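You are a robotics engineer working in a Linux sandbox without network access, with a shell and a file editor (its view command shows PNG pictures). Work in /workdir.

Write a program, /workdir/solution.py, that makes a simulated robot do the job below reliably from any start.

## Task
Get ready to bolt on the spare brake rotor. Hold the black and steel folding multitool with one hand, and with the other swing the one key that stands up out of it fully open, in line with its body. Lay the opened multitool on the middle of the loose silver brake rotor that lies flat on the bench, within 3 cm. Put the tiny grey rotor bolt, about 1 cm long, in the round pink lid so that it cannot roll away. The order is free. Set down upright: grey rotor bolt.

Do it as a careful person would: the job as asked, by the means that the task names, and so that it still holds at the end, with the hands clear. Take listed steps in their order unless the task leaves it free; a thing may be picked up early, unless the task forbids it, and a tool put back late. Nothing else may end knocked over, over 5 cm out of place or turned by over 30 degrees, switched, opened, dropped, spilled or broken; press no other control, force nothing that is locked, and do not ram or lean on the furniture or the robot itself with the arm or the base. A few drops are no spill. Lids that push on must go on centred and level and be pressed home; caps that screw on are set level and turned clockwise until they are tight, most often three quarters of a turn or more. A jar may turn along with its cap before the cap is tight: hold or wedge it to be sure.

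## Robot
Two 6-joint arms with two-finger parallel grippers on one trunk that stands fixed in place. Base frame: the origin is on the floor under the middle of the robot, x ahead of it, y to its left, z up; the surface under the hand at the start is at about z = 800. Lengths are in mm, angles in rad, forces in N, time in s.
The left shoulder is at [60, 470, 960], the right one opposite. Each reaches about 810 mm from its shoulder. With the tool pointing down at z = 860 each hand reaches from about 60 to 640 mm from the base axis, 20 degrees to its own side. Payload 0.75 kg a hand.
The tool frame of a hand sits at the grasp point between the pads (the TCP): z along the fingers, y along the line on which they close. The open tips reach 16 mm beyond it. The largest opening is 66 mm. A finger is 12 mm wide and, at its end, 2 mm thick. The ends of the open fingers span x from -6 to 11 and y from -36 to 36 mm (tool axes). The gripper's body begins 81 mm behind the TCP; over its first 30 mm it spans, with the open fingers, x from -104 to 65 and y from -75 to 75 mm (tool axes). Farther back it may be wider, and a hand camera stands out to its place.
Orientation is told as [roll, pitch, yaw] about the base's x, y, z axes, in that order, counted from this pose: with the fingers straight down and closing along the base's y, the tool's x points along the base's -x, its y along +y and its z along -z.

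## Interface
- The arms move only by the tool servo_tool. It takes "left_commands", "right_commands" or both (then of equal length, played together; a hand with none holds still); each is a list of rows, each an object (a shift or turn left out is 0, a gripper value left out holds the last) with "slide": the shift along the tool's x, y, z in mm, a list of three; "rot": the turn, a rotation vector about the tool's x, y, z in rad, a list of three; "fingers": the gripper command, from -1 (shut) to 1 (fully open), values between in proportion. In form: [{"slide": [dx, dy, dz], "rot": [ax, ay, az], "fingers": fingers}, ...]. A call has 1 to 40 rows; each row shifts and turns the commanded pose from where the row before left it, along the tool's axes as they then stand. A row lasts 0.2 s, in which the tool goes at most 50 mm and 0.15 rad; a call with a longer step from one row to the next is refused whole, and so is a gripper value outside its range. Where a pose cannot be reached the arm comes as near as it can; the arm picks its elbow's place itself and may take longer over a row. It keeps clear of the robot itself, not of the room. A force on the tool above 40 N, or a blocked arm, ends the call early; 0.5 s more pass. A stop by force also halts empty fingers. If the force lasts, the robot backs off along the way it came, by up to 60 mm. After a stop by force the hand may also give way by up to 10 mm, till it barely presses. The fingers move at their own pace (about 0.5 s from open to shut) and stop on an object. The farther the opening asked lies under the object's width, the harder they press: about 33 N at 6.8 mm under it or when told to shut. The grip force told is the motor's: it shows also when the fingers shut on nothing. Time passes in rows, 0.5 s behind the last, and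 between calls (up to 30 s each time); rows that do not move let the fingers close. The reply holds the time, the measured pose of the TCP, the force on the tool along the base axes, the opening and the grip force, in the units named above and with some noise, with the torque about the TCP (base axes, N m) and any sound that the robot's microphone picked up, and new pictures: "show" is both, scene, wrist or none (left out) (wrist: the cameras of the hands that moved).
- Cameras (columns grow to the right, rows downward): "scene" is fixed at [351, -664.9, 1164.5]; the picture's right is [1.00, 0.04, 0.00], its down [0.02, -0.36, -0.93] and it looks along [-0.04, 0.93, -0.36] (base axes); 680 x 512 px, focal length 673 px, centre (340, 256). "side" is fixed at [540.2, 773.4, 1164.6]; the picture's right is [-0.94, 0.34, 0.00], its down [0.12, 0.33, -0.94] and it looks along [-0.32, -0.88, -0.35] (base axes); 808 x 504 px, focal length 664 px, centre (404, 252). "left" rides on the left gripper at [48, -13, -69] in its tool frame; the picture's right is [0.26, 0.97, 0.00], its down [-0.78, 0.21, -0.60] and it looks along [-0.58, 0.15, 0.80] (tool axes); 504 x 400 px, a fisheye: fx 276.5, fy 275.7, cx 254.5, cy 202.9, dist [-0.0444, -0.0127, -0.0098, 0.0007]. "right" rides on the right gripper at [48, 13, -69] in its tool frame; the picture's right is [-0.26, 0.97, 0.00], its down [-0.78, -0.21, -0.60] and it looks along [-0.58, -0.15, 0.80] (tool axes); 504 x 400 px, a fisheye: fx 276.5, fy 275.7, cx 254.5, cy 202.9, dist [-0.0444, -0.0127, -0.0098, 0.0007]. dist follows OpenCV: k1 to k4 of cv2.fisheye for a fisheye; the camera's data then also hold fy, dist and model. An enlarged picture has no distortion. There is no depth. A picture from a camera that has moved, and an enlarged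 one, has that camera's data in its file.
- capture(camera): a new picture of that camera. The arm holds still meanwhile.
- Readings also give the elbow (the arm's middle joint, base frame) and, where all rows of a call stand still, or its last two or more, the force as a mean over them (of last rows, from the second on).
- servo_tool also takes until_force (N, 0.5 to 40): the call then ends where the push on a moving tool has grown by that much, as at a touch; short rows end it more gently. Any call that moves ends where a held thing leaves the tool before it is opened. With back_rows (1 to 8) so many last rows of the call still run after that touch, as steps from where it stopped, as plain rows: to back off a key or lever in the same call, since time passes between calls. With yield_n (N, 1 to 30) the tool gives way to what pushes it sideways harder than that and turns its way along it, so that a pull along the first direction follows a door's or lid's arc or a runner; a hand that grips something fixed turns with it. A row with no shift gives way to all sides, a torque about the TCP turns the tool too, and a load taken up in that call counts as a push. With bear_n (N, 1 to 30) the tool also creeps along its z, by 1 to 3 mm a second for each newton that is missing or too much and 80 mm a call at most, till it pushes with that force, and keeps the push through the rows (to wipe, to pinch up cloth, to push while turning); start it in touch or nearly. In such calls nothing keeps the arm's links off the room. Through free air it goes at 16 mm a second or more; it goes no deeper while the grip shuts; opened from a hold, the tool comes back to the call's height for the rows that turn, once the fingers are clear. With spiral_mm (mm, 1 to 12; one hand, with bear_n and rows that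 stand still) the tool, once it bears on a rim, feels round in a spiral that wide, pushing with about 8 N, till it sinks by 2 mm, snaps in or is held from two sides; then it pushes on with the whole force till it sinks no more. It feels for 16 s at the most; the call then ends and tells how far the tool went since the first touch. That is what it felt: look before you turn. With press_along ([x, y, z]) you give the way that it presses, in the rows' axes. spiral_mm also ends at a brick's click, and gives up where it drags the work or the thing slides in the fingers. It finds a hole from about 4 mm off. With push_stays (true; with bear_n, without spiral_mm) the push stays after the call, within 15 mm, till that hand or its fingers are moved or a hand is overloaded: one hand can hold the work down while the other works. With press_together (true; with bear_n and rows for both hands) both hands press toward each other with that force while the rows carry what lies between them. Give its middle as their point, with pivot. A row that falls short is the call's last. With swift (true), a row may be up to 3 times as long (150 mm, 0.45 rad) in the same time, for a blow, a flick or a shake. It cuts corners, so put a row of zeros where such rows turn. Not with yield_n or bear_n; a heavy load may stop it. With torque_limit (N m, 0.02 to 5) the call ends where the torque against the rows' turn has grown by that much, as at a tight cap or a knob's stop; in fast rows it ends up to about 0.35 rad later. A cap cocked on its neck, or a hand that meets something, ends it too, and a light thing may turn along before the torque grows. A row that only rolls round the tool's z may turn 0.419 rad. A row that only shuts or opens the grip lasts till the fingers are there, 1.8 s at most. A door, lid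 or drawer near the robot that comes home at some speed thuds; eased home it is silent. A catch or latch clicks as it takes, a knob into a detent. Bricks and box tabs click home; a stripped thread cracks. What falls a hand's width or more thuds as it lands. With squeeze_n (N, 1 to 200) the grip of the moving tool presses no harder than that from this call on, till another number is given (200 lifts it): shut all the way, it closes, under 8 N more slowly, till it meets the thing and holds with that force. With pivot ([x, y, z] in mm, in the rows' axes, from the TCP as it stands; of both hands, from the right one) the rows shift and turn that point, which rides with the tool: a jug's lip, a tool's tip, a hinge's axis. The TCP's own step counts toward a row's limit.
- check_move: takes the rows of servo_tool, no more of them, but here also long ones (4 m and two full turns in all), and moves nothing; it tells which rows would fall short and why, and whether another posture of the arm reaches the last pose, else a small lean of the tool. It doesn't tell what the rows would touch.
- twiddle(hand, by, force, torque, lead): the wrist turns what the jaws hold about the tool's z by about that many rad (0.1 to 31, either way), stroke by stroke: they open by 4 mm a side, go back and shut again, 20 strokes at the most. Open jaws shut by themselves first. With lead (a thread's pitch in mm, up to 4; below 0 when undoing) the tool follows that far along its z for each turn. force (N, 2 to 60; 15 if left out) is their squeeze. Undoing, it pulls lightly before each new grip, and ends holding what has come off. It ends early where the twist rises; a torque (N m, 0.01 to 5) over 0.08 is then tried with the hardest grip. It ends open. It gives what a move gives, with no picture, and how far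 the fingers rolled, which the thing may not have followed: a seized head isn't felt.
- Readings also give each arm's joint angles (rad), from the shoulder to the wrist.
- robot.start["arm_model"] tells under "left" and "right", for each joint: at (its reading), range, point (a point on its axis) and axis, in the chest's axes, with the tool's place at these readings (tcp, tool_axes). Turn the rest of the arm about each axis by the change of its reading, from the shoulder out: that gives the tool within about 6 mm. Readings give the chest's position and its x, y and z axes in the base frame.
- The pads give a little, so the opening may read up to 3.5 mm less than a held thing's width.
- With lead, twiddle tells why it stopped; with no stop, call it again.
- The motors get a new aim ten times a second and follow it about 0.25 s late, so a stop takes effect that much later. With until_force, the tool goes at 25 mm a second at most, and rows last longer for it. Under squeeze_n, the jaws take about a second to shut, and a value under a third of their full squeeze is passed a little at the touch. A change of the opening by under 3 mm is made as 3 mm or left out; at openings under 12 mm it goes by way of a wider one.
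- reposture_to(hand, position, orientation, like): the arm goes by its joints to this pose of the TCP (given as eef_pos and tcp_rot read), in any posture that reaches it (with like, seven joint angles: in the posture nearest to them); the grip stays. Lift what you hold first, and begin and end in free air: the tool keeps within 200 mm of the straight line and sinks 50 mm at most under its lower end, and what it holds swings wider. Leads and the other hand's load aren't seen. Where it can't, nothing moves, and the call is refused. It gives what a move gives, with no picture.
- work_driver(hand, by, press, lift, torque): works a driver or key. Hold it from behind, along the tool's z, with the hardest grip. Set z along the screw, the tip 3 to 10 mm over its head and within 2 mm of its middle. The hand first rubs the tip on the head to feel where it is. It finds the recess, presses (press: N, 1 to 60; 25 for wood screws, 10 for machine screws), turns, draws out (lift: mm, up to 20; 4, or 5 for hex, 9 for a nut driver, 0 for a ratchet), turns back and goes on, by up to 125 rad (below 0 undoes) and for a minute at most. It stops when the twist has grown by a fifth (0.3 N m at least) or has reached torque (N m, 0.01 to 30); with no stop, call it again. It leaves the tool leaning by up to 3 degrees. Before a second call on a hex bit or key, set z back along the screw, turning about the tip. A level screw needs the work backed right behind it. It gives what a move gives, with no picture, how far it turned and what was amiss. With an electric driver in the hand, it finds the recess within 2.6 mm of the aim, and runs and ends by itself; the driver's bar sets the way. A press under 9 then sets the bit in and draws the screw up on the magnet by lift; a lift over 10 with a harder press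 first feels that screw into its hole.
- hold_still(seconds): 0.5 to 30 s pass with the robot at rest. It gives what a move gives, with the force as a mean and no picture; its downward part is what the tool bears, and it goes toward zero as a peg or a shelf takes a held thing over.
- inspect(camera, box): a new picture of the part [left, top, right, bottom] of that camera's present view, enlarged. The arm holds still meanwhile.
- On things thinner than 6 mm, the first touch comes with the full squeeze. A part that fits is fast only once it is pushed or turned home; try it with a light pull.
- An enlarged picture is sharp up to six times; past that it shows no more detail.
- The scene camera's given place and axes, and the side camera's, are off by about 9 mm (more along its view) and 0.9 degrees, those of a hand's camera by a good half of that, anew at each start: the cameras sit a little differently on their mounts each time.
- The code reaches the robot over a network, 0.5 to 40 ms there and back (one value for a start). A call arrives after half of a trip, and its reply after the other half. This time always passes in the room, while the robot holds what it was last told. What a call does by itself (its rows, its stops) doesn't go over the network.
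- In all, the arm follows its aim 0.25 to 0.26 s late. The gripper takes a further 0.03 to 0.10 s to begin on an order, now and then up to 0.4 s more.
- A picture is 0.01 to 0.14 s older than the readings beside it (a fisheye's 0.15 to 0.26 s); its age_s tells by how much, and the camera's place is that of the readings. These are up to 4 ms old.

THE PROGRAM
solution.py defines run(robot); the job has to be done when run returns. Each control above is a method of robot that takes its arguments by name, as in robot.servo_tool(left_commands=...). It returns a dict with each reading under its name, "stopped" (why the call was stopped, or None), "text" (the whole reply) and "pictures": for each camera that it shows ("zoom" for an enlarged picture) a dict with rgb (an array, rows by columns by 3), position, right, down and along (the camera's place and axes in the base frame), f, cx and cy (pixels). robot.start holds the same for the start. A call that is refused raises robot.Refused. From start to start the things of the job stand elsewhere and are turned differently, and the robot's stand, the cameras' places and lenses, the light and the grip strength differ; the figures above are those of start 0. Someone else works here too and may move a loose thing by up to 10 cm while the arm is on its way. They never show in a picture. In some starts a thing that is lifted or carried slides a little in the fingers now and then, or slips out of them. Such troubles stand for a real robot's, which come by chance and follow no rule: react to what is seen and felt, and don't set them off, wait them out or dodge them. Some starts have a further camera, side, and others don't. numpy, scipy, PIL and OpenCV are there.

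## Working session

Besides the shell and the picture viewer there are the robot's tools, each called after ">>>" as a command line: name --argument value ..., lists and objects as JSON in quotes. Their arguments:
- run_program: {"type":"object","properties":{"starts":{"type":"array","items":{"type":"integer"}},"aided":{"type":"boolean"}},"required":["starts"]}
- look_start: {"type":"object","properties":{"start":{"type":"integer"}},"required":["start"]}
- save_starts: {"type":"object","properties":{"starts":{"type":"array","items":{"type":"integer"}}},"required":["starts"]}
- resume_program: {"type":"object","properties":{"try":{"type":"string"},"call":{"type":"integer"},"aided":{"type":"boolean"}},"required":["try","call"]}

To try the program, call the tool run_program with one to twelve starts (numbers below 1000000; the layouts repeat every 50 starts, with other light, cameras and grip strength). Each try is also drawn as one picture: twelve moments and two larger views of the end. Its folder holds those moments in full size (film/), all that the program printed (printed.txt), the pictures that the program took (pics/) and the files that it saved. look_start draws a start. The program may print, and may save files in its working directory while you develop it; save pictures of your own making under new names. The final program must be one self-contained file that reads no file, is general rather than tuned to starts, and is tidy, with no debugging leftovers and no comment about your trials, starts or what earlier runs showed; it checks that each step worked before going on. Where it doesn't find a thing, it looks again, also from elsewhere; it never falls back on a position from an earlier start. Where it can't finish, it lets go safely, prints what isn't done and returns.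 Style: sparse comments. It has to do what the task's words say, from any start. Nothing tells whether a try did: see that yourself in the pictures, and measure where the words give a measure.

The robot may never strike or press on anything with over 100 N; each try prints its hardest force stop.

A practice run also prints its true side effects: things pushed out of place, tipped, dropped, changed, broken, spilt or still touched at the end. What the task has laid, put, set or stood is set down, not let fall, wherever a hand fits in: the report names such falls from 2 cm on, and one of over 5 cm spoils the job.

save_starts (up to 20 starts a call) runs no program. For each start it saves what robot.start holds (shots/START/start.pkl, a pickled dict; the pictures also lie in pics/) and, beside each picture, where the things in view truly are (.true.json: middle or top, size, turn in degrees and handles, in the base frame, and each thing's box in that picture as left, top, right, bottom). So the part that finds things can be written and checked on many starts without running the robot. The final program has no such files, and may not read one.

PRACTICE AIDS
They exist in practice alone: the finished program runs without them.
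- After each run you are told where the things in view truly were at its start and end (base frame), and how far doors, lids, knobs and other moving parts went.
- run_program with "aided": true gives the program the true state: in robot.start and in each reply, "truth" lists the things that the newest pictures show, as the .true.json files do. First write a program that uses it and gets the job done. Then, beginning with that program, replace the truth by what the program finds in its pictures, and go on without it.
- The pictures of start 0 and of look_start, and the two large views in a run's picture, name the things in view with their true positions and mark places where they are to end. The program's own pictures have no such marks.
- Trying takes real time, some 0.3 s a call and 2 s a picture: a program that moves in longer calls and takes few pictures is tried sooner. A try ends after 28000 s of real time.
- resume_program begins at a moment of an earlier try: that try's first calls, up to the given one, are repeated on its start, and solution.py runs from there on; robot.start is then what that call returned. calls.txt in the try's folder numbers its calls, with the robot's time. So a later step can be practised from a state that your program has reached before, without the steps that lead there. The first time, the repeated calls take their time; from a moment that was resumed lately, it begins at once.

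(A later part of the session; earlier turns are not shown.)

>>> run_program --starts '[112,113,114,115,116,117,118,119,120,121,122,123]'

```text
start 112: the program ran to its end; ended at 282 s after 189 calls; force stops 0; side effects: none; picture: runs/040_start112/film.png
truly, at the start (base frame, mm): folding multitool middle [514.0, 9.0, 807.0], turned -90.0 degrees; star key middle [522.0, -17.0, 821.0], turned to 70.0 degrees (shut 0.0, open 180.0); slotted brake rotor middle [348.0, 145.0, 801.0], turned -65.0 degrees; spare bolt middle [401.0, -251.0, 805.0], turned 7.0 degrees; pink lid top [322.0, -107.0, 802.0], turned -78.0 degrees; four millimetre key middle [506.0, 24.0, 807.0], turned to -0.0 degrees (shut 0.0, open 180.0); five millimetre key middle [517.0, 21.0, 807.0], turned to -0.0 degrees (shut 0.0, open 180.0); pink tub lid middle [322.0, -107.0, 806.0], turned -78.0 degrees; three millimetre key middle [500.0, -10.0, 807.0], turned to -0.0 degrees (shut 0.0, open 180.0); thinnest hex key middle [528.0, 30.0, 807.0], turned to -0.0 degrees (shut 0.0, open 180.0); cross-head key middle [511.0, -9.0, 807.0], turned to -0.0 degrees (shut 0.0, open 180.0); pink rag middle [624.0, -424.0, 816.0], its own corners [[625.0, -274.0, 803.0], [603.0, -524.0, 803.0], [605.0, -567.0, 806.0], [737.0, -359.0, 808.0]], 38% lying open
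truly, at the end (base frame, mm): folding multitool middle [350.0, 152.0, 809.0], turned -100.0 degrees; star key middle [351.0, 105.0, 809.0], turned to 180.0 degrees (shut 0.0, open 180.0); slotted brake rotor middle [348.0, 145.0, 801.0], turned -65.0 degrees; spare bolt middle [310.0, -124.0, 807.0], turned 29.0 degrees; pink lid top [322.0, -107.0, 802.0], turned -78.0 degrees; four millimetre key middle [345.0, 168.0, 809.0], turned to -0.0 degrees (shut 0.0, open 180.0); thinnest hex key middle [367.0, 171.0, 809.0], turned to -0.0 degrees (shut 0.0, open 180.0); five millimetre key middle [355.0, 164.0, 809.0], turned to -0.0 degrees (shut 0.0, open 180.0); three millimetre key middle [334.0, 135.0, 809.0], turned to -0.0 degrees (shut 0.0, open 180.0); cross-head key middle [345.0, 135.0, 809.0], turned to -0.0 degrees (shut 0.0, open 180.0); pink tub lid middle [322.0, -107.0, 806.0], turned -78.0 degrees; pink rag middle [624.0, -424.0, 816.0], its own corners [[625.0, -274.0, 803.0], [603.0, -524.0, 803.0], [605.0, -567.0, 806.0], [737.0, -359.0, 808.0]], 38% lying open; green star driver middle [380.0, 829.0, 806.0], turned -90.0 degrees
truly, parts that move: star key turns from 0 (shut) to 180 (open) degrees: 70 at the start, 70 to 180 on the way, 180 at the end; four millimetre key turns from 0 (shut) to 180 (open) degrees: -0 at the start, -0 to -0 on the way, -0 at the end; five millimetre key turns from 0 (shut) to 180 (open) degrees: -0 at the start, -0 to -0 on the way, -0 at the end; three millimetre key turns from 0 (shut) to 180 (open) degrees: -0 at the start, -0 to -0 on the way, -0 at the end; thinnest hex key turns from 0 (shut) to 180 (open) degrees: -0 at the start, -0 to -0 on the way, -0 at the end; cross-head key turns from 0 (shut) to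 180 (open) degrees: -0 at the start, -0 to -0 on the way, -0 at the end; pliers handle turns from 0 (shut) to 32 (open) degrees: 0 at the start, 0 to 0 on the way, 0 at the end; mountain bike axle turns from 0 (shut) to 360 (open) degrees: -0 at the start, -0 to -0 on the way, -0 at the end

start 113: the program ran to its end; ended at 284 s after 195 calls; force stops 0; side effects: none; picture: runs/040_start113/film.png
truly, at the start (base frame, mm): folding multitool middle [455.0, 17.0, 807.0], turned -90.0 degrees; star key middle [463.0, -9.0, 821.0], turned to 70.0 degrees (shut 0.0, open 180.0); slotted brake rotor middle [426.0, 185.0, 801.0], turned -38.0 degrees; spare bolt middle [464.0, -95.0, 805.0], turned -66.0 degrees; pink lid top [316.0, -74.0, 802.0], turned -88.0 degrees; pink tub lid middle [316.0, -74.0, 806.0], turned -88.0 degrees; four millimetre key middle [447.0, 32.0, 807.0], turned to -0.0 degrees (shut 0.0, open 180.0); five millimetre key middle [458.0, 30.0, 807.0], turned to -0.0 degrees (shut 0.0, open 180.0); thinnest hex key middle [469.0, 39.0, 807.0], turned to -0.0 degrees (shut 0.0, open 180.0); three millimetre key middle [441.0, -2.0, 807.0], turned to -0.0 degrees (shut 0.0, open 180.0); cross-head key middle [452.0, -1.0, 807.0], turned to -0.0 degrees (shut 0.0, open 180.0)
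truly, at the end (base frame, mm): folding multitool middle [428.0, 191.0, 809.0], turned -87.0 degrees; star key middle [439.0, 145.0, 809.0], turned to 180.0 degrees (shut 0.0, open 180.0); slotted brake rotor middle [426.0, 185.0, 801.0], turned -38.0 degrees; spare bolt middle [305.0, -90.0, 807.0], turned -52.0 degrees; pink lid top [317.0, -73.0, 802.0], turned -88.0 degrees; four millimetre key middle [419.0, 205.0, 809.0], turned to -0.0 degrees (shut 0.0, open 180.0); thinnest hex key middle [440.0, 213.0, 809.0], turned to -0.0 degrees (shut 0.0, open 180.0); five millimetre key middle [430.0, 203.0, 809.0], turned to -0.0 degrees (shut 0.0, open 180.0); three millimetre key middle [416.0, 171.0, 809.0], turned to -0.0 degrees (shut 0.0, open 180.0); cross-head key middle [426.0, 173.0, 809.0], turned to -0.0 degrees (shut 0.0, open 180.0); pink tub lid middle [317.0, -73.0, 806.0], turned -88.0 degrees; pink rag middle [624.0, -424.0, 816.0], its own corners [[625.0, -274.0, 803.0], [603.0, -524.0, 803.0], [605.0, -567.0, 806.0], [737.0, -359.0, 808.0]], 38% lying open
truly, parts that move: star key turns from 0 (shut) to 180 (open) degrees: 70 at the start, 70 to 180 on the way, 180 at the end; four millimetre key turns from 0 (shut) to 180 (open) degrees: -0 at the start, -0 to -0 on the way, -0 at the end; five millimetre key turns from 0 (shut) to 180 (open) degrees: -0 at the start, -0 to -0 on the way, -0 at the end; thinnest hex key turns from 0 (shut) to 180 (open) degrees: -0 at the start, -0 to -0 on the way, -0 at the end; three millimetre key turns from 0 (shut) to 180 (open) degrees: -0 at the start, -0 to -0 on the way, -0 at the end; cross-head key turns from 0 (shut) to 180 (open) degrees: -0 at the start, -0 to -0 on the way, -0 at the end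; pliers handle turns from 0 (shut) to 32 (open) degrees: 0 at the start, 0 to 0 on the way, 0 at the end

start 114: the program ran to its end; ended at 352 s after 237 calls; force stops 0; side effects: none; picture: runs/040_start114/film.png
truly, at the start (base frame, mm): folding multitool middle [591.0, -39.0, 807.0], turned -90.0 degrees; star key middle [599.0, -65.0, 821.0], turned to 70.0 degrees (shut 0.0, open 180.0); slotted brake rotor middle [528.0, 150.0, 801.0], turned 8.0 degrees; spare bolt middle [374.0, -250.0, 805.0], turned 33.0 degrees; pink lid top [416.0, -80.0, 802.0], turned 2.0 degrees; pink tub lid middle [416.0, -80.0, 806.0], turned 2.0 degrees; three millimetre key middle [578.0, -58.0, 807.0], turned to -0.0 degrees (shut 0.0, open 180.0); cross-head key middle [588.0, -57.0, 807.0], turned to -0.0 degrees (shut 0.0, open 180.0); four millimetre key middle [583.0, -24.0, 807.0], turned to -0.0 degrees (shut 0.0, open 180.0); five millimetre key middle [594.0, -26.0, 807.0], turned to -0.0 degrees (shut 0.0, open 180.0); thinnest hex key middle [604.0, -17.0, 807.0], turned to -0.0 degrees (shut 0.0, open 180.0); pink rag middle [674.0, -474.0, 816.0], its own corners [[675.0, -323.0, 803.0], [653.0, -574.0, 803.0], [656.0, -617.0, 806.0], [787.0, -408.0, 808.0]], 38% lying open
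truly, at the end (base frame, mm): folding multitool middle [528.0, 158.0, 809.0], turned -86.0 degrees; star key middle [539.0, 113.0, 809.0], turned to 180.0 degrees (shut 0.0, open 180.0); slotted brake rotor middle [528.0, 150.0, 801.0], turned 8.0 degrees; spare bolt middle [403.0, -96.0, 807.0], turned 43.0 degrees; pink lid top [416.0, -80.0, 802.0], turned 2.0 degrees; four millimetre key middle [518.0, 173.0, 809.0], turned to -0.0 degrees (shut 0.0, open 180.0); five millimetre key middle [529.0, 171.0, 809.0], turned to -0.0 degrees (shut 0.0, open 180.0); thinnest hex key middle [539.0, 180.0, 809.0], turned to -0.0 degrees (shut 0.0, open 180.0); three millimetre key middle [516.0, 138.0, 809.0], turned to -0.0 degrees (shut 0.0, open 180.0); cross-head key middle [526.0, 140.0, 809.0], turned to -0.0 degrees (shut 0.0, open 180.0); green star driver middle [430.0, 779.0, 806.0], turned -90.0 degrees; pink tub lid middle [416.0, -80.0, 806.0], turned 2.0 degrees; pink rag middle [674.0, -474.0, 816.0], its own corners [[675.0, -323.0, 803.0], [653.0, -574.0, 803.0], [656.0, -617.0, 806.0], [787.0, -408.0, 808.0]], 38% lying open
truly, parts that move: star key turns from 0 (shut) to 180 (open) degrees: 70 at the start, 70 to 180 on the way, 180 at the end; three millimetre key turns from 0 (shut) to 180 (open) degrees: -0 at the start, -0 to -0 on the way, -0 at the end; cross-head key turns from 0 (shut) to 180 (open) degrees: -0 at the start, -0 to -0 on the way, -0 at the end; four millimetre key turns from 0 (shut) to 180 (open) degrees: -0 at the start, -0 to -0 on the way, -0 at the end; five millimetre key turns from 0 (shut) to 180 (open) degrees: -0 at the start, -0 to -0 on the way, -0 at the end; thinnest hex key turns from 0 (shut) to 180 (open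) degrees: -0 at the start, -0 to -0 on the way, -0 at the end; pliers handle turns from 0 (shut) to 32 (open) degrees: 0 at the start, 0 to 0 on the way, 0 at the end

start 115: the program ran to its end; ended at 350 s after 227 calls; force stops 0; side effects: none; picture: runs/040_start115/film.png
truly, at the start (base frame, mm): folding multitool middle [570.0, -142.0, 807.0], turned -90.0 degrees; star key middle [578.0, -168.0, 821.0], turned to 70.0 degrees (shut 0.0, open 180.0); slotted brake rotor middle [411.0, 144.0, 801.0], turned 108.0 degrees; spare bolt middle [528.0, -100.0, 805.0], turned 31.0 degrees; pink lid top [390.0, -94.0, 802.0], turned 1.0 degrees; pink tub lid middle [390.0, -94.0, 806.0], turned 1.0 degrees; three millimetre key middle [557.0, -161.0, 807.0], turned to -0.0 degrees (shut 0.0, open 180.0); cross-head key middle [567.0, -160.0, 807.0], turned to -0.0 degrees (shut 0.0, open 180.0); pink rag middle [674.0, -424.0, 816.0], its own corners [[675.0, -273.0, 803.0], [653.0, -524.0, 803.0], [656.0, -567.0, 806.0], [787.0, -358.0, 808.0]], 38% lying open; four millimetre key middle [562.0, -127.0, 807.0], turned to -0.0 degrees (shut 0.0, open 180.0); five millimetre key middle [573.0, -129.0, 807.0], turned to -0.0 degrees (shut 0.0, open 180.0); thinnest hex key middle [583.0, -120.0, 807.0], turned to -0.0 degrees (shut 0.0, open 180.0); chalk stub middle [733.0, -555.0, 805.0], turned -78.0 degrees
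truly, at the end (base frame, mm): folding multitool middle [413.0, 151.0, 809.0], turned -94.0 degrees; star key middle [418.0, 105.0, 809.0], turned to 180.0 degrees (shut 0.0, open 180.0); slotted brake rotor middle [411.0, 144.0, 801.0], turned 108.0 degrees; spare bolt middle [376.0, -109.0, 807.0], turned 26.0 degrees; pink lid top [390.0, -94.0, 802.0], turned 1.0 degrees; four millimetre key middle [406.0, 167.0, 809.0], turned to -0.0 degrees (shut 0.0, open 180.0); thinnest hex key middle [428.0, 172.0, 809.0], turned to -0.0 degrees (shut 0.0, open 180.0); five millimetre key middle [417.0, 164.0, 809.0], turned to -0.0 degrees (shut 0.0, open 180.0); three millimetre key middle [398.0, 133.0, 809.0], turned to -0.0 degrees (shut 0.0, open 180.0); cross-head key middle [409.0, 134.0, 809.0], turned to -0.0 degrees (shut 0.0, open 180.0); pink tub lid middle [390.0, -94.0, 806.0], turned 1.0 degrees; pink rag middle [674.0, -424.0, 816.0], its own corners [[675.0, -273.0, 803.0], [653.0, -524.0, 803.0], [656.0, -567.0, 806.0], [787.0, -358.0, 808.0]], 38% lying open; green star driver middle [430.0, 829.0, 806.0], turned -90.0 degrees
truly, parts that move: star key turns from 0 (shut) to 180 (open) degrees: 70 at the start, 70 to 180 on the way, 180 at the end; three millimetre key turns from 0 (shut) to 180 (open) degrees: -0 at the start, -0 to -0 on the way, -0 at the end; cross-head key turns from 0 (shut) to 180 (open) degrees: -0 at the start, -0 to -0 on the way, -0 at the end; four millimetre key turns from 0 (shut) to 180 (open) degrees: -0 at the start, -0 to -0 on the way, -0 at the end; five millimetre key turns from 0 (shut) to 180 (open) degrees: -0 at the start, -0 to -0 on the way, -0 at the end; thinnest hex key turns from 0 (shut) to 180 (open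) degrees: -0 at the start, -0 to -0 on the way, -0 at the end; pliers handle turns from 0 (shut) to 32 (open) degrees: 0 at the start, 0 to 0 on the way, 0 at the end

start 116: the program ran to its end; ended at 340 s after 226 calls; force stops 0; side effects: none; picture: runs/040_start116/film.png
truly, at the start (base frame, mm): folding multitool middle [523.0, -97.0, 807.0], turned -90.0 degrees; star key middle [531.0, -123.0, 821.0], turned to 70.0 degrees (shut 0.0, open 180.0); slotted brake rotor middle [497.0, 223.0, 801.0], turned -158.0 degrees; spare bolt middle [473.0, -141.0, 805.0], turned -119.0 degrees; pink lid top [320.0, -89.0, 802.0], turned 101.0 degrees; pink tub lid middle [320.0, -89.0, 806.0], turned 101.0 degrees; three millimetre key middle [509.0, -116.0, 807.0], turned to -0.0 degrees (shut 0.0, open 180.0); cross-head key middle [520.0, -115.0, 807.0], turned to -0.0 degrees (shut 0.0, open 180.0); four millimetre key middle [515.0, -82.0, 807.0], turned to -0.0 degrees (shut 0.0, open 180.0); five millimetre key middle [526.0, -85.0, 807.0], turned to -0.0 degrees (shut 0.0, open 180.0); thinnest hex key middle [536.0, -76.0, 807.0], turned to -0.0 degrees (shut 0.0, open 180.0); pink rag middle [624.0, -424.0, 816.0], its own corners [[625.0, -274.0, 803.0], [603.0, -524.0, 803.0], [605.0, -567.0, 806.0], [737.0, -359.0, 808.0]], 38% lying open; combination pliers middle [761.0, -357.0, 805.0], turned -173.0 degrees; pliers handle middle [757.0, -375.0, 805.0], turned to 0.0 degrees (shut 0.0, open 32.0)
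truly, at the end (base frame, mm): folding multitool middle [498.0, 229.0, 809.0], turned -89.0 degrees; star key middle [508.0, 184.0, 809.0], turned to 180.0 degrees (shut 0.0, open 180.0); slotted brake rotor middle [497.0, 223.0, 801.0], turned -158.0 degrees; spare bolt middle [308.0, -107.0, 807.0], turned -103.0 degrees; pink lid top [320.0, -90.0, 802.0], turned 101.0 degrees; four millimetre key middle [490.0, 244.0, 809.0], turned to -0.0 degrees (shut 0.0, open 180.0); five millimetre key middle [501.0, 242.0, 809.0], turned to -0.0 degrees (shut 0.0, open 180.0); thinnest hex key middle [511.0, 251.0, 809.0], turned to -0.0 degrees (shut 0.0, open 180.0); three millimetre key middle [485.0, 210.0, 809.0], turned to -0.0 degrees (shut 0.0, open 180.0); cross-head key middle [496.0, 211.0, 809.0], turned to -0.0 degrees (shut 0.0, open 180.0); pink tub lid middle [320.0, -90.0, 806.0], turned 101.0 degrees; pink rag middle [624.0, -424.0, 816.0], its own corners [[625.0, -274.0, 803.0], [603.0, -524.0, 803.0], [605.0, -567.0, 806.0], [737.0, -359.0, 808.0]], 38% lying open; green star driver middle [380.0, 829.0, 806.0], turned -90.0 degrees
truly, parts that move: star key turns from 0 (shut) to 180 (open) degrees: 70 at the start, 70 to 180 on the way, 180 at the end; three millimetre key turns from 0 (shut) to 180 (open) degrees: -0 at the start, -0 to -0 on the way, -0 at the end; cross-head key turns from 0 (shut) to 180 (open) degrees: -0 at the start, -0 to -0 on the way, -0 at the end; four millimetre key turns from 0 (shut) to 180 (open) degrees: -0 at the start, -0 to -0 on the way, -0 at the end; five millimetre key turns from 0 (shut) to 180 (open) degrees: -0 at the start, -0 to -0 on the way, -0 at the end; thinnest hex key turns from 0 (shut) to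 180 (open) degrees: -0 at the start, -0 to -0 on the way, -0 at the end; pliers handle turns from 0 (shut) to 32 (open) degrees: 0 at the start, 0 to 0 on the way, 0 at the end

start 117: the program ran to its end; ended at 287 s after 191 calls; force stops 0; side effects: none; picture: runs/040_start117/film.png
truly, at the start (base frame, mm): folding multitool middle [490.0, -31.0, 807.0], turned -90.0 degrees; star key middle [498.0, -57.0, 821.0], turned to 70.0 degrees (shut 0.0, open 180.0); slotted brake rotor middle [408.0, 289.0, 801.0], turned 122.0 degrees; spare bolt middle [483.0, -126.0, 805.0], turned -67.0 degrees; pink lid top [326.0, -22.0, 802.0], turned 174.0 degrees; three millimetre key middle [477.0, -50.0, 807.0], turned to -0.0 degrees (shut 0.0, open 180.0); cross-head key middle [487.0, -49.0, 807.0], turned to -0.0 degrees (shut 0.0, open 180.0); pink tub lid middle [326.0, -22.0, 806.0], turned 174.0 degrees; four millimetre key middle [482.0, -16.0, 807.0], turned to -0.0 degrees (shut 0.0, open 180.0); five millimetre key middle [493.0, -18.0, 807.0], turned to -0.0 degrees (shut 0.0, open 180.0); thinnest hex key middle [503.0, -9.0, 807.0], turned to -0.0 degrees (shut 0.0, open 180.0); pink rag middle [624.0, -424.0, 816.0], its own corners [[625.0, -273.0, 803.0], [603.0, -524.0, 803.0], [606.0, -567.0, 806.0], [737.0, -358.0, 808.0]], 38% lying open; combination pliers middle [761.0, -357.0, 805.0], turned -173.0 degrees; pliers handle middle [758.0, -375.0, 805.0], turned to 0.0 degrees (shut 0.0, open 32.0); long cap bolt middle [786.0, -398.0, 803.0], turned -167.0 degrees; cable adjuster middle [819.0, -201.0, 804.0], turned 132.0 degrees
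truly, at the end (base frame, mm): folding multitool middle [409.0, 297.0, 809.0], turned -87.0 degrees; star key middle [420.0, 252.0, 809.0], turned to 180.0 degrees (shut 0.0, open 180.0); slotted brake rotor middle [408.0, 289.0, 801.0], turned 122.0 degrees; spare bolt middle [317.0, -40.0, 807.0], turned -48.0 degrees; pink lid top [326.0, -22.0, 802.0], turned 174.0 degrees; four millimetre key middle [400.0, 312.0, 809.0], turned to -0.0 degrees (shut 0.0, open 180.0); five millimetre key middle [411.0, 310.0, 809.0], turned to -0.0 degrees (shut 0.0, open 180.0); thinnest hex key middle [422.0, 319.0, 809.0], turned to -0.0 degrees (shut 0.0, open 180.0); three millimetre key middle [397.0, 277.0, 809.0], turned to -0.0 degrees (shut 0.0, open 180.0); cross-head key middle [408.0, 279.0, 809.0], turned to -0.0 degrees (shut 0.0, open 180.0); pink rag middle [624.0, -424.0, 816.0], its own corners [[625.0, -273.0, 803.0], [603.0, -524.0, 803.0], [606.0, -567.0, 806.0], [737.0, -358.0, 808.0]], 38% lying open; green star driver middle [380.0, 829.0, 806.0], turned -90.0 degrees; pink tub lid middle [326.0, -22.0, 806.0], turned 174.0 degrees
truly, parts that move: star key turns from 0 (shut) to 180 (open) degrees: 70 at the start, 70 to 180 on the way, 180 at the end; three millimetre key turns from 0 (shut) to 180 (open) degrees: -0 at the start, -0 to -0 on the way, -0 at the end; cross-head key turns from 0 (shut) to 180 (open) degrees: -0 at the start, -0 to -0 on the way, -0 at the end; four millimetre key turns from 0 (shut) to 180 (open) degrees: -0 at the start, -0 to -0 on the way, -0 at the end; five millimetre key turns from 0 (shut) to 180 (open) degrees: -0 at the start, -0 to -0 on the way, -0 at the end; thinnest hex key turns from 0 (shut) to 180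 (open) degrees: -0 at the start, -0 to -0 on the way, -0 at the end; pliers handle turns from 0 (shut) to 32 (open) degrees: 0 at the start, 0 to 0 on the way, 0 at the end

start 118: the program ran to its end; ended at 345 s after 222 calls; force stops 0; side effects: none; picture: runs/040_start118/film.png
truly, at the start (base frame, mm): folding multitool middle [537.0, -31.0, 807.0], turned -90.0 degrees; star key middle [545.0, -57.0, 821.0], turned to 70.0 degrees (shut 0.0, open 180.0); slotted brake rotor middle [362.0, 235.0, 801.0], turned 119.0 degrees; spare bolt middle [470.0, -228.0, 805.0], turned 118.0 degrees; pink lid top [311.0, -240.0, 802.0], turned 92.0 degrees; pink tub lid middle [311.0, -240.0, 806.0], turned 92.0 degrees; four millimetre key middle [529.0, -16.0, 807.0], turned to -0.0 degrees (shut 0.0, open 180.0); five millimetre key middle [540.0, -19.0, 807.0], turned to -0.0 degrees (shut 0.0, open 180.0); three millimetre key middle [523.0, -50.0, 807.0], turned to -0.0 degrees (shut 0.0, open 180.0); thinnest hex key middle [550.0, -10.0, 807.0], turned to -0.0 degrees (shut 0.0, open 180.0); cross-head key middle [534.0, -49.0, 807.0], turned to -0.0 degrees (shut 0.0, open 180.0); pink rag middle [624.0, -474.0, 816.0], its own corners [[625.0, -324.0, 803.0], [603.0, -574.0, 803.0], [605.0, -617.0, 806.0], [737.0, -409.0, 808.0]], 38% lying open; combination pliers middle [761.0, -407.0, 805.0], turned -173.0 degrees; pliers handle middle [757.0, -425.0, 805.0], turned to 0.0 degrees (shut 0.0, open 32.0)
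truly, at the end (base frame, mm): folding multitool middle [365.0, 241.0, 809.0], turned -97.0 degrees; star key middle [367.0, 195.0, 809.0], turned to 180.0 degrees (shut 0.0, open 180.0); slotted brake rotor middle [362.0, 235.0, 801.0], turned 119.0 degrees; spare bolt middle [295.0, -254.0, 807.0], turned 130.0 degrees; pink lid top [311.0, -240.0, 802.0], turned 92.0 degrees; four millimetre key middle [359.0, 257.0, 809.0], turned to -0.0 degrees (shut 0.0, open 180.0); five millimetre key middle [369.0, 253.0, 809.0], turned to -0.0 degrees (shut 0.0, open 180.0); thinnest hex key middle [381.0, 261.0, 809.0], turned to -0.0 degrees (shut 0.0, open 180.0); pink tub lid middle [311.0, -240.0, 806.0], turned 92.0 degrees; three millimetre key middle [349.0, 224.0, 809.0], turned to -0.0 degrees (shut 0.0, open 180.0); cross-head key middle [360.0, 224.0, 809.0], turned to -0.0 degrees (shut 0.0, open 180.0); green star driver middle [380.0, 779.0, 806.0], turned -90.0 degrees; pink rag middle [624.0, -474.0, 816.0], its own corners [[625.0, -324.0, 803.0], [603.0, -574.0, 803.0], [605.0, -617.0, 806.0], [737.0, -409.0, 808.0]], 38% lying open
truly, parts that move: star key turns from 0 (shut) to 180 (open) degrees: 70 at the start, 70 to 180 on the way, 180 at the end; four millimetre key turns from 0 (shut) to 180 (open) degrees: -0 at the start, -0 to -0 on the way, -0 at the end; five millimetre key turns from 0 (shut) to 180 (open) degrees: -0 at the start, -0 to -0 on the way, -0 at the end; three millimetre key turns from 0 (shut) to 180 (open) degrees: -0 at the start, -0 to -0 on the way, -0 at the end; thinnest hex key turns from 0 (shut) to 180 (open) degrees: -0 at the start, -0 to -0 on the way, -0 at the end; cross-head key turns from 0 (shut) to 180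 (open) degrees: -0 at the start, -0 to -0 on the way, -0 at the end; pliers handle turns from 0 (shut) to 32 (open) degrees: 0 at the start, 0 to 0 on the way, 0 at the end

start 119: the program ran to its end; ended at 444 s after 297 calls; force stops 0; side effects: none; picture: runs/040_start119/film.png
truly, at the start (base frame, mm): folding multitool middle [490.0, 63.0, 807.0], turned -90.0 degrees; star key middle [498.0, 37.0, 821.0], turned to 70.0 degrees (shut 0.0, open 180.0); slotted brake rotor middle [361.0, 245.0, 801.0], turned 34.0 degrees; spare bolt middle [529.0, -224.0, 805.0], turned 37.0 degrees; pink lid top [340.0, -206.0, 802.0], turned -53.0 degrees; four millimetre key middle [482.0, 78.0, 807.0], turned to -0.0 degrees (shut 0.0, open 180.0); pink tub lid middle [340.0, -206.0, 806.0], turned -53.0 degrees; five millimetre key middle [493.0, 76.0, 807.0], turned to -0.0 degrees (shut 0.0, open 180.0); thinnest hex key middle [504.0, 85.0, 807.0], turned to -0.0 degrees (shut 0.0, open 180.0); three millimetre key middle [477.0, 44.0, 807.0], turned to -0.0 degrees (shut 0.0, open 180.0); cross-head key middle [487.0, 45.0, 807.0], turned to -0.0 degrees (shut 0.0, open 180.0)
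truly, at the end (base frame, mm): folding multitool middle [363.0, 252.0, 809.0], turned -95.0 degrees; star key middle [367.0, 206.0, 809.0], turned to 180.0 degrees (shut 0.0, open 180.0); slotted brake rotor middle [361.0, 245.0, 801.0], turned 34.0 degrees; spare bolt middle [315.0, -225.0, 807.0], turned 84.0 degrees; pink lid top [334.0, -211.0, 802.0], turned -53.0 degrees; four millimetre key middle [356.0, 268.0, 809.0], turned to -0.0 degrees (shut 0.0, open 180.0); five millimetre key middle [367.0, 265.0, 809.0], turned to -0.0 degrees (shut 0.0, open 180.0); thinnest hex key middle [378.0, 273.0, 809.0], turned to -0.0 degrees (shut 0.0, open 180.0); three millimetre key middle [348.0, 234.0, 809.0], turned to -0.0 degrees (shut 0.0, open 180.0); cross-head key middle [359.0, 235.0, 809.0], turned to -0.0 degrees (shut 0.0, open 180.0); pink tub lid middle [334.0, -211.0, 806.0], turned -53.0 degrees; pink rag middle [624.0, -424.0, 816.0], its own corners [[625.0, -274.0, 803.0], [603.0, -524.0, 803.0], [605.0, -567.0, 806.0], [737.0, -359.0, 808.0]], 38% lying open; green star driver middle [380.0, 829.0, 806.0], turned -90.0 degrees; grey shop towel middle [379.0, -800.0, 806.0], its own corners [[238.0, -649.0, 805.0], [252.0, -946.0, 803.0], [507.0, -951.0, 807.0], [518.0, -653.0, 803.0]], 89% lying open
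truly, parts that move: star key turns from 0 (shut) to 180 (open) degrees: 70 at the start, 70 to 180 on the way, 180 at the end; four millimetre key turns from 0 (shut) to 180 (open) degrees: -0 at the start, -0 to -0 on the way, -0 at the end; five millimetre key turns from 0 (shut) to 180 (open) degrees: -0 at the start, -0 to -0 on the way, -0 at the end; thinnest hex key turns from 0 (shut) to 180 (open) degrees: -0 at the start, -0 to -0 on the way, -0 at the end; three millimetre key turns from 0 (shut) to 180 (open) degrees: -0 at the start, -0 to -0 on the way, -0 at the end; cross-head key turns from 0 (shut) to 180 (open) degrees: -0 at the start, -0 to -0 on the way, -0 at the end; pliers handle turns from 0 (shut) to 32 (open) degrees: 0 at the start, 0 to 0 on the way, 0 at the end

start 120: the program ran to its end; ended at 335 s after 223 calls; force stops 0; side effects: none; picture: runs/040_start120/film.png
truly, at the start (base frame, mm): folding multitool middle [536.0, 49.0, 807.0], turned -90.0 degrees; star key middle [544.0, 23.0, 821.0], turned to 70.0 degrees (shut 0.0, open 180.0); slotted brake rotor middle [399.0, 251.0, 801.0], turned 58.0 degrees; spare bolt middle [506.0, -171.0, 805.0], turned -112.0 degrees; pink lid top [365.0, -166.0, 802.0], turned -90.0 degrees; pink tub lid middle [365.0, -166.0, 806.0], turned -90.0 degrees; four millimetre key middle [528.0, 64.0, 807.0], turned to -0.0 degrees (shut 0.0, open 180.0); three millimetre key middle [523.0, 30.0, 807.0], turned to -0.0 degrees (shut 0.0, open 180.0); five millimetre key middle [539.0, 61.0, 807.0], turned to -0.0 degrees (shut 0.0, open 180.0); cross-head key middle [533.0, 31.0, 807.0], turned to -0.0 degrees (shut 0.0, open 180.0); thinnest hex key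 middle [550.0, 70.0, 807.0], turned to -0.0 degrees (shut 0.0, open 180.0)
truly, at the end (base frame, mm): folding multitool middle [401.0, 259.0, 809.0], turned -94.0 degrees; star key middle [406.0, 213.0, 809.0], turned to 180.0 degrees (shut 0.0, open 180.0); slotted brake rotor middle [399.0, 251.0, 801.0], turned 58.0 degrees; spare bolt middle [350.0, -180.0, 807.0], turned -145.0 degrees; pink lid top [365.0, -166.0, 802.0], turned -90.0 degrees; four millimetre key middle [394.0, 275.0, 809.0], turned to -0.0 degrees (shut 0.0, open 180.0); five millimetre key middle [404.0, 271.0, 809.0], turned to -0.0 degrees (shut 0.0, open 180.0); thinnest hex key middle [416.0, 280.0, 809.0], turned to -0.0 degrees (shut 0.0, open 180.0); three millimetre key middle [386.0, 241.0, 809.0], turned to -0.0 degrees (shut 0.0, open 180.0); cross-head key middle [397.0, 241.0, 809.0], turned to -0.0 degrees (shut 0.0, open 180.0); pink tub lid middle [365.0, -166.0, 806.0], turned -90.0 degrees; green star driver middle [430.0, 779.0, 806.0], turned -90.0 degrees; pink rag middle [674.0, -474.0, 816.0], its own corners [[675.0, -324.0, 803.0], [653.0, -574.0, 803.0], [655.0, -617.0, 806.0], [787.0, -409.0, 808.0]], 38% lying open
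truly, parts that move: star key turns from 0 (shut) to 180 (open) degrees: 70 at the start, 70 to 180 on the way, 180 at the end; four millimetre key turns from 0 (shut) to 180 (open) degrees: -0 at the start, -0 to -0 on the way, -0 at the end; three millimetre key turns from 0 (shut) to 180 (open) degrees: -0 at the start, -0 to -0 on the way, -0 at the end; five millimetre key turns from 0 (shut) to 180 (open) degrees: -0 at the start, -0 to -0 on the way, -0 at the end; cross-head key turns from 0 (shut) to 180 (open) degrees: -0 at the start, -0 to -0 on the way, -0 at the end; thinnest hex key turns from 0 (shut) to 180 (open) degrees: -0 at the start, -0 to -0 on the way, -0 at the end; pliers handle turns from 0 (shut) to 32 (open) degrees: 0 at the start, 0 to 0 on the way, 0 at the end

start 121: the program ran to its end; ended at 376 s after 249 calls; force stops 0; side effects: none; picture: runs/040_start121/film.png
truly, at the start (base frame, mm): folding multitool middle [569.0, 2.0, 807.0], turned -90.0 degrees; star key middle [577.0, -24.0, 821.0], turned to 70.0 degrees (shut 0.0, open 180.0); slotted brake rotor middle [377.0, 136.0, 801.0], turned 105.0 degrees; spare bolt middle [404.0, -262.0, 805.0], turned -160.0 degrees; pink lid top [391.0, -100.0, 802.0], turned -33.0 degrees; pink tub lid middle [391.0, -100.0, 806.0], turned -33.0 degrees; four millimetre key middle [561.0, 17.0, 807.0], turned to -0.0 degrees (shut 0.0, open 180.0); five millimetre key middle [572.0, 14.0, 807.0], turned to -0.0 degrees (shut 0.0, open 180.0); three millimetre key middle [555.0, -17.0, 807.0], turned to -0.0 degrees (shut 0.0, open 180.0); thinnest hex key middle [583.0, 23.0, 807.0], turned to -0.0 degrees (shut 0.0, open 180.0); cross-head key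 middle [566.0, -16.0, 807.0], turned to -0.0 degrees (shut 0.0, open 180.0)
truly, at the end (base frame, mm): folding multitool middle [379.0, 138.0, 809.0], turned -93.0 degrees; star key middle [384.0, 92.0, 809.0], turned to 180.0 degrees (shut 0.0, open 180.0); slotted brake rotor middle [377.0, 136.0, 801.0], turned 105.0 degrees; spare bolt middle [377.0, -115.0, 807.0], turned 27.0 degrees; pink lid top [392.0, -99.0, 802.0], turned -33.0 degrees; four millimetre key middle [372.0, 154.0, 809.0], turned to -0.0 degrees (shut 0.0, open 180.0); thinnest hex key middle [393.0, 159.0, 809.0], turned to -0.0 degrees (shut 0.0, open 180.0); five millimetre key middle [382.0, 150.0, 809.0], turned to -0.0 degrees (shut 0.0, open 180.0); three millimetre key middle [364.0, 119.0, 809.0], turned to -0.0 degrees (shut 0.0, open 180.0); cross-head key middle [375.0, 120.0, 809.0], turned to -0.0 degrees (shut 0.0, open 180.0); pink tub lid middle [392.0, -99.0, 806.0], turned -33.0 degrees; green star driver middle [430.0, 779.0, 806.0], turned -90.0 degrees
truly, parts that move: star key turns from 0 (shut) to 180 (open) degrees: 70 at the start, 70 to 180 on the way, 180 at the end; four millimetre key turns from 0 (shut) to 180 (open) degrees: -0 at the start, -0 to -0 on the way, -0 at the end; five millimetre key turns from 0 (shut) to 180 (open) degrees: -0 at the start, -0 to -0 on the way, -0 at the end; three millimetre key turns from 0 (shut) to 180 (open) degrees: -0 at the start, -0 to -0 on the way, -0 at the end; thinnest hex key turns from 0 (shut) to 180 (open) degrees: -0 at the start, -0 to -0 on the way, -0 at the end; cross-head key turns from 0 (shut) to 180 (open) degrees: -0 at the start, -0 to -0 on the way, -0 at the end; pliers handle turns from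 0 (shut) to 32 (open) degrees: 0 at the start, 0 to 0 on the way, 0 at the end

start 122: the program ran to its end; ended at 403 s after 265 calls; force stops 0; side effects: none; picture: runs/040_start122/film.png
truly, at the start (base frame, mm): folding multitool middle [522.0, -26.0, 807.0], turned -90.0 degrees; star key middle [530.0, -52.0, 821.0], turned to 70.0 degrees (shut 0.0, open 180.0); slotted brake rotor middle [313.0, 167.0, 801.0], turned 151.0 degrees; spare bolt middle [480.0, -241.0, 805.0], turned 86.0 degrees; pink lid top [344.0, -189.0, 802.0], turned 76.0 degrees; pink tub lid middle [344.0, -189.0, 806.0], turned 76.0 degrees; four millimetre key middle [514.0, -11.0, 807.0], turned to -0.0 degrees (shut 0.0, open 180.0); five millimetre key middle [525.0, -14.0, 807.0], turned to -0.0 degrees (shut 0.0, open 180.0); three millimetre key middle [508.0, -45.0, 807.0], turned to -0.0 degrees (shut 0.0, open 180.0); thinnest hex key middle [535.0, -5.0, 807.0], turned to -0.0 degrees (shut 0.0, open 180.0); cross-head key middle [519.0, -44.0, 807.0], turned to -0.0 degrees (shut 0.0, open 180.0)
truly, at the end (base frame, mm): folding multitool middle [318.0, 172.0, 809.0], turned -111.0 degrees; star key middle [310.0, 127.0, 809.0], turned to 180.0 degrees (shut 0.0, open 180.0); slotted brake rotor middle [313.0, 167.0, 801.0], turned 151.0 degrees; spare bolt middle [329.0, -204.0, 807.0], turned 103.0 degrees; pink lid top [344.0, -189.0, 802.0], turned 76.0 degrees; four millimetre key middle [316.0, 190.0, 809.0], turned to -0.0 degrees (shut 0.0, open 180.0); thinnest hex key middle [339.0, 188.0, 809.0], turned to -0.0 degrees (shut 0.0, open 180.0); five millimetre key middle [325.0, 183.0, 809.0], turned to -0.0 degrees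 (shut 0.0, open 180.0); pink tub lid middle [344.0, -189.0, 806.0], turned 76.0 degrees; three millimetre key middle [299.0, 159.0, 809.0], turned to -0.0 degrees (shut 0.0, open 180.0); cross-head key middle [309.0, 157.0, 809.0], turned to -0.0 degrees (shut 0.0, open 180.0); green star driver middle [380.0, 779.0, 806.0], turned -90.0 degrees; pink rag middle [624.0, -474.0, 816.0], its own corners [[625.0, -324.0, 803.0], [603.0, -574.0, 803.0], [605.0, -617.0, 806.0], [737.0, -409.0, 808.0]], 38% lying open
truly, parts that move: star key turns from 0 (shut) to 180 (open) degrees: 70 at the start, 70 to 180 on the way, 180 at the end; four millimetre key turns from 0 (shut) to 180 (open) degrees: -0 at the start, -0 to -0 on the way, -0 at the end; five millimetre key turns from 0 (shut) to 180 (open) degrees: -0 at the start, -0 to -0 on the way, -0 at the end; three millimetre key turns from 0 (shut) to 180 (open) degrees: -0 at the start, -0 to -0 on the way, -0 at the end; thinnest hex key turns from 0 (shut) to 180 (open) degrees: -0 at the start, -0 to -0 on the way, -0 at the end; cross-head key turns from 0 (shut) to 180 (open) degrees: -0 at the start, -0 to -0 on the way, -0 at the end; pliers handle turns from 0 (shut) to 32 (open) degrees: 0 at the start, 0 to 0 on the way, 0 at the end; mountain bike axle turns from 0 (shut) to 360 (open) degrees: -0 at the start, -0 to -0 on the way, -0 at the end

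start 123: the program ran to its end; ended at 291 s after 198 calls; force stops 0; side effects: none; picture: runs/040_start123/film.png
truly, at the start (base frame, mm): folding multitool middle [475.0, -40.0, 807.0], turned -90.0 degrees; star key middle [483.0, -66.0, 821.0], turned to 70.0 degrees (shut 0.0, open 180.0); slotted brake rotor middle [358.0, 249.0, 801.0], turned 179.0 degrees; spare bolt middle [531.0, -205.0, 805.0], turned -162.0 degrees; pink lid top [320.0, -53.0, 802.0], turned 5.0 degrees; four millimetre key middle [467.0, -25.0, 807.0], turned to -0.0 degrees (shut 0.0, open 180.0); thinnest hex key middle [488.0, -18.0, 807.0], turned to -0.0 degrees (shut 0.0, open 180.0); five millimetre key middle [478.0, -27.0, 807.0], turned to -0.0 degrees (shut 0.0, open 180.0); pink tub lid middle [320.0, -53.0, 806.0], turned 5.0 degrees; three millimetre key middle [461.0, -59.0, 807.0], turned to -0.0 degrees (shut 0.0, open 180.0); cross-head key middle [472.0, -58.0, 807.0], turned to -0.0 degrees (shut 0.0, open 180.0); pink rag middle [624.0, -424.0, 816.0], its own corners [[625.0, -274.0, 803.0], [603.0, -524.0, 803.0], [605.0, -567.0, 806.0], [737.0, -359.0, 808.0]], 38% lying open; combination pliers middle [761.0, -357.0, 805.0], turned -173.0 degrees; pliers handle middle [757.0, -375.0, 805.0], turned to 0.0 degrees (shut 0.0, open 32.0)
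truly, at the end (base frame, mm): folding multitool middle [361.0, 256.0, 809.0], turned -96.0 degrees; star key middle [364.0, 210.0, 809.0], turned to 180.0 degrees (shut 0.0, open 180.0); slotted brake rotor middle [358.0, 249.0, 801.0], turned 179.0 degrees; spare bolt middle [307.0, -72.0, 807.0], turned -136.0 degrees; pink lid top [320.0, -52.0, 802.0], turned 5.0 degrees; four millimetre key middle [355.0, 272.0, 809.0], turned to -0.0 degrees (shut 0.0, open 180.0); five millimetre key middle [365.0, 268.0, 809.0], turned to -0.0 degrees (shut 0.0, open 180.0); thinnest hex key middle [377.0, 276.0, 809.0], turned to -0.0 degrees (shut 0.0, open 180.0); three millimetre key middle [345.0, 239.0, 809.0], turned to -0.0 degrees (shut 0.0, open 180.0); cross-head key middle [356.0, 239.0, 809.0], turned to -0.0 degrees (shut 0.0, open 180.0); pink rag middle [624.0, -424.0, 816.0], its own corners [[625.0, -274.0, 803.0], [603.0, -524.0, 803.0], [605.0, -567.0, 806.0], [737.0, -359.0, 808.0]], 38% lying open; pink tub lid middle [320.0, -52.0, 806.0], turned 5.0 degrees; green star driver middle [380.0, 829.0, 806.0], turned -90.0 degrees
truly, parts that move: star key turns from 0 (shut) to 180 (open) degrees: 70 at the start, 70 to 180 on the way, 180 at the end; four millimetre key turns from 0 (shut) to 180 (open) degrees: -0 at the start, -0 to -0 on the way, -0 at the end; thinnest hex key turns from 0 (shut) to 180 (open) degrees: -0 at the start, -0 to -0 on the way, -0 at the end; five millimetre key turns from 0 (shut) to 180 (open) degrees: -0 at the start, -0 to -0 on the way, -0 at the end; three millimetre key turns from 0 (shut) to 180 (open) degrees: -0 at the start, -0 to -0 on the way, -0 at the end; cross-head key turns from 0 (shut) to 180 (open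) degrees: -0 at the start, -0 to -0 on the way, -0 at the end; pliers handle turns from 0 (shut) to 32 (open) degrees: 0 at the start, 0 to 0 on the way, 0 at the end
```

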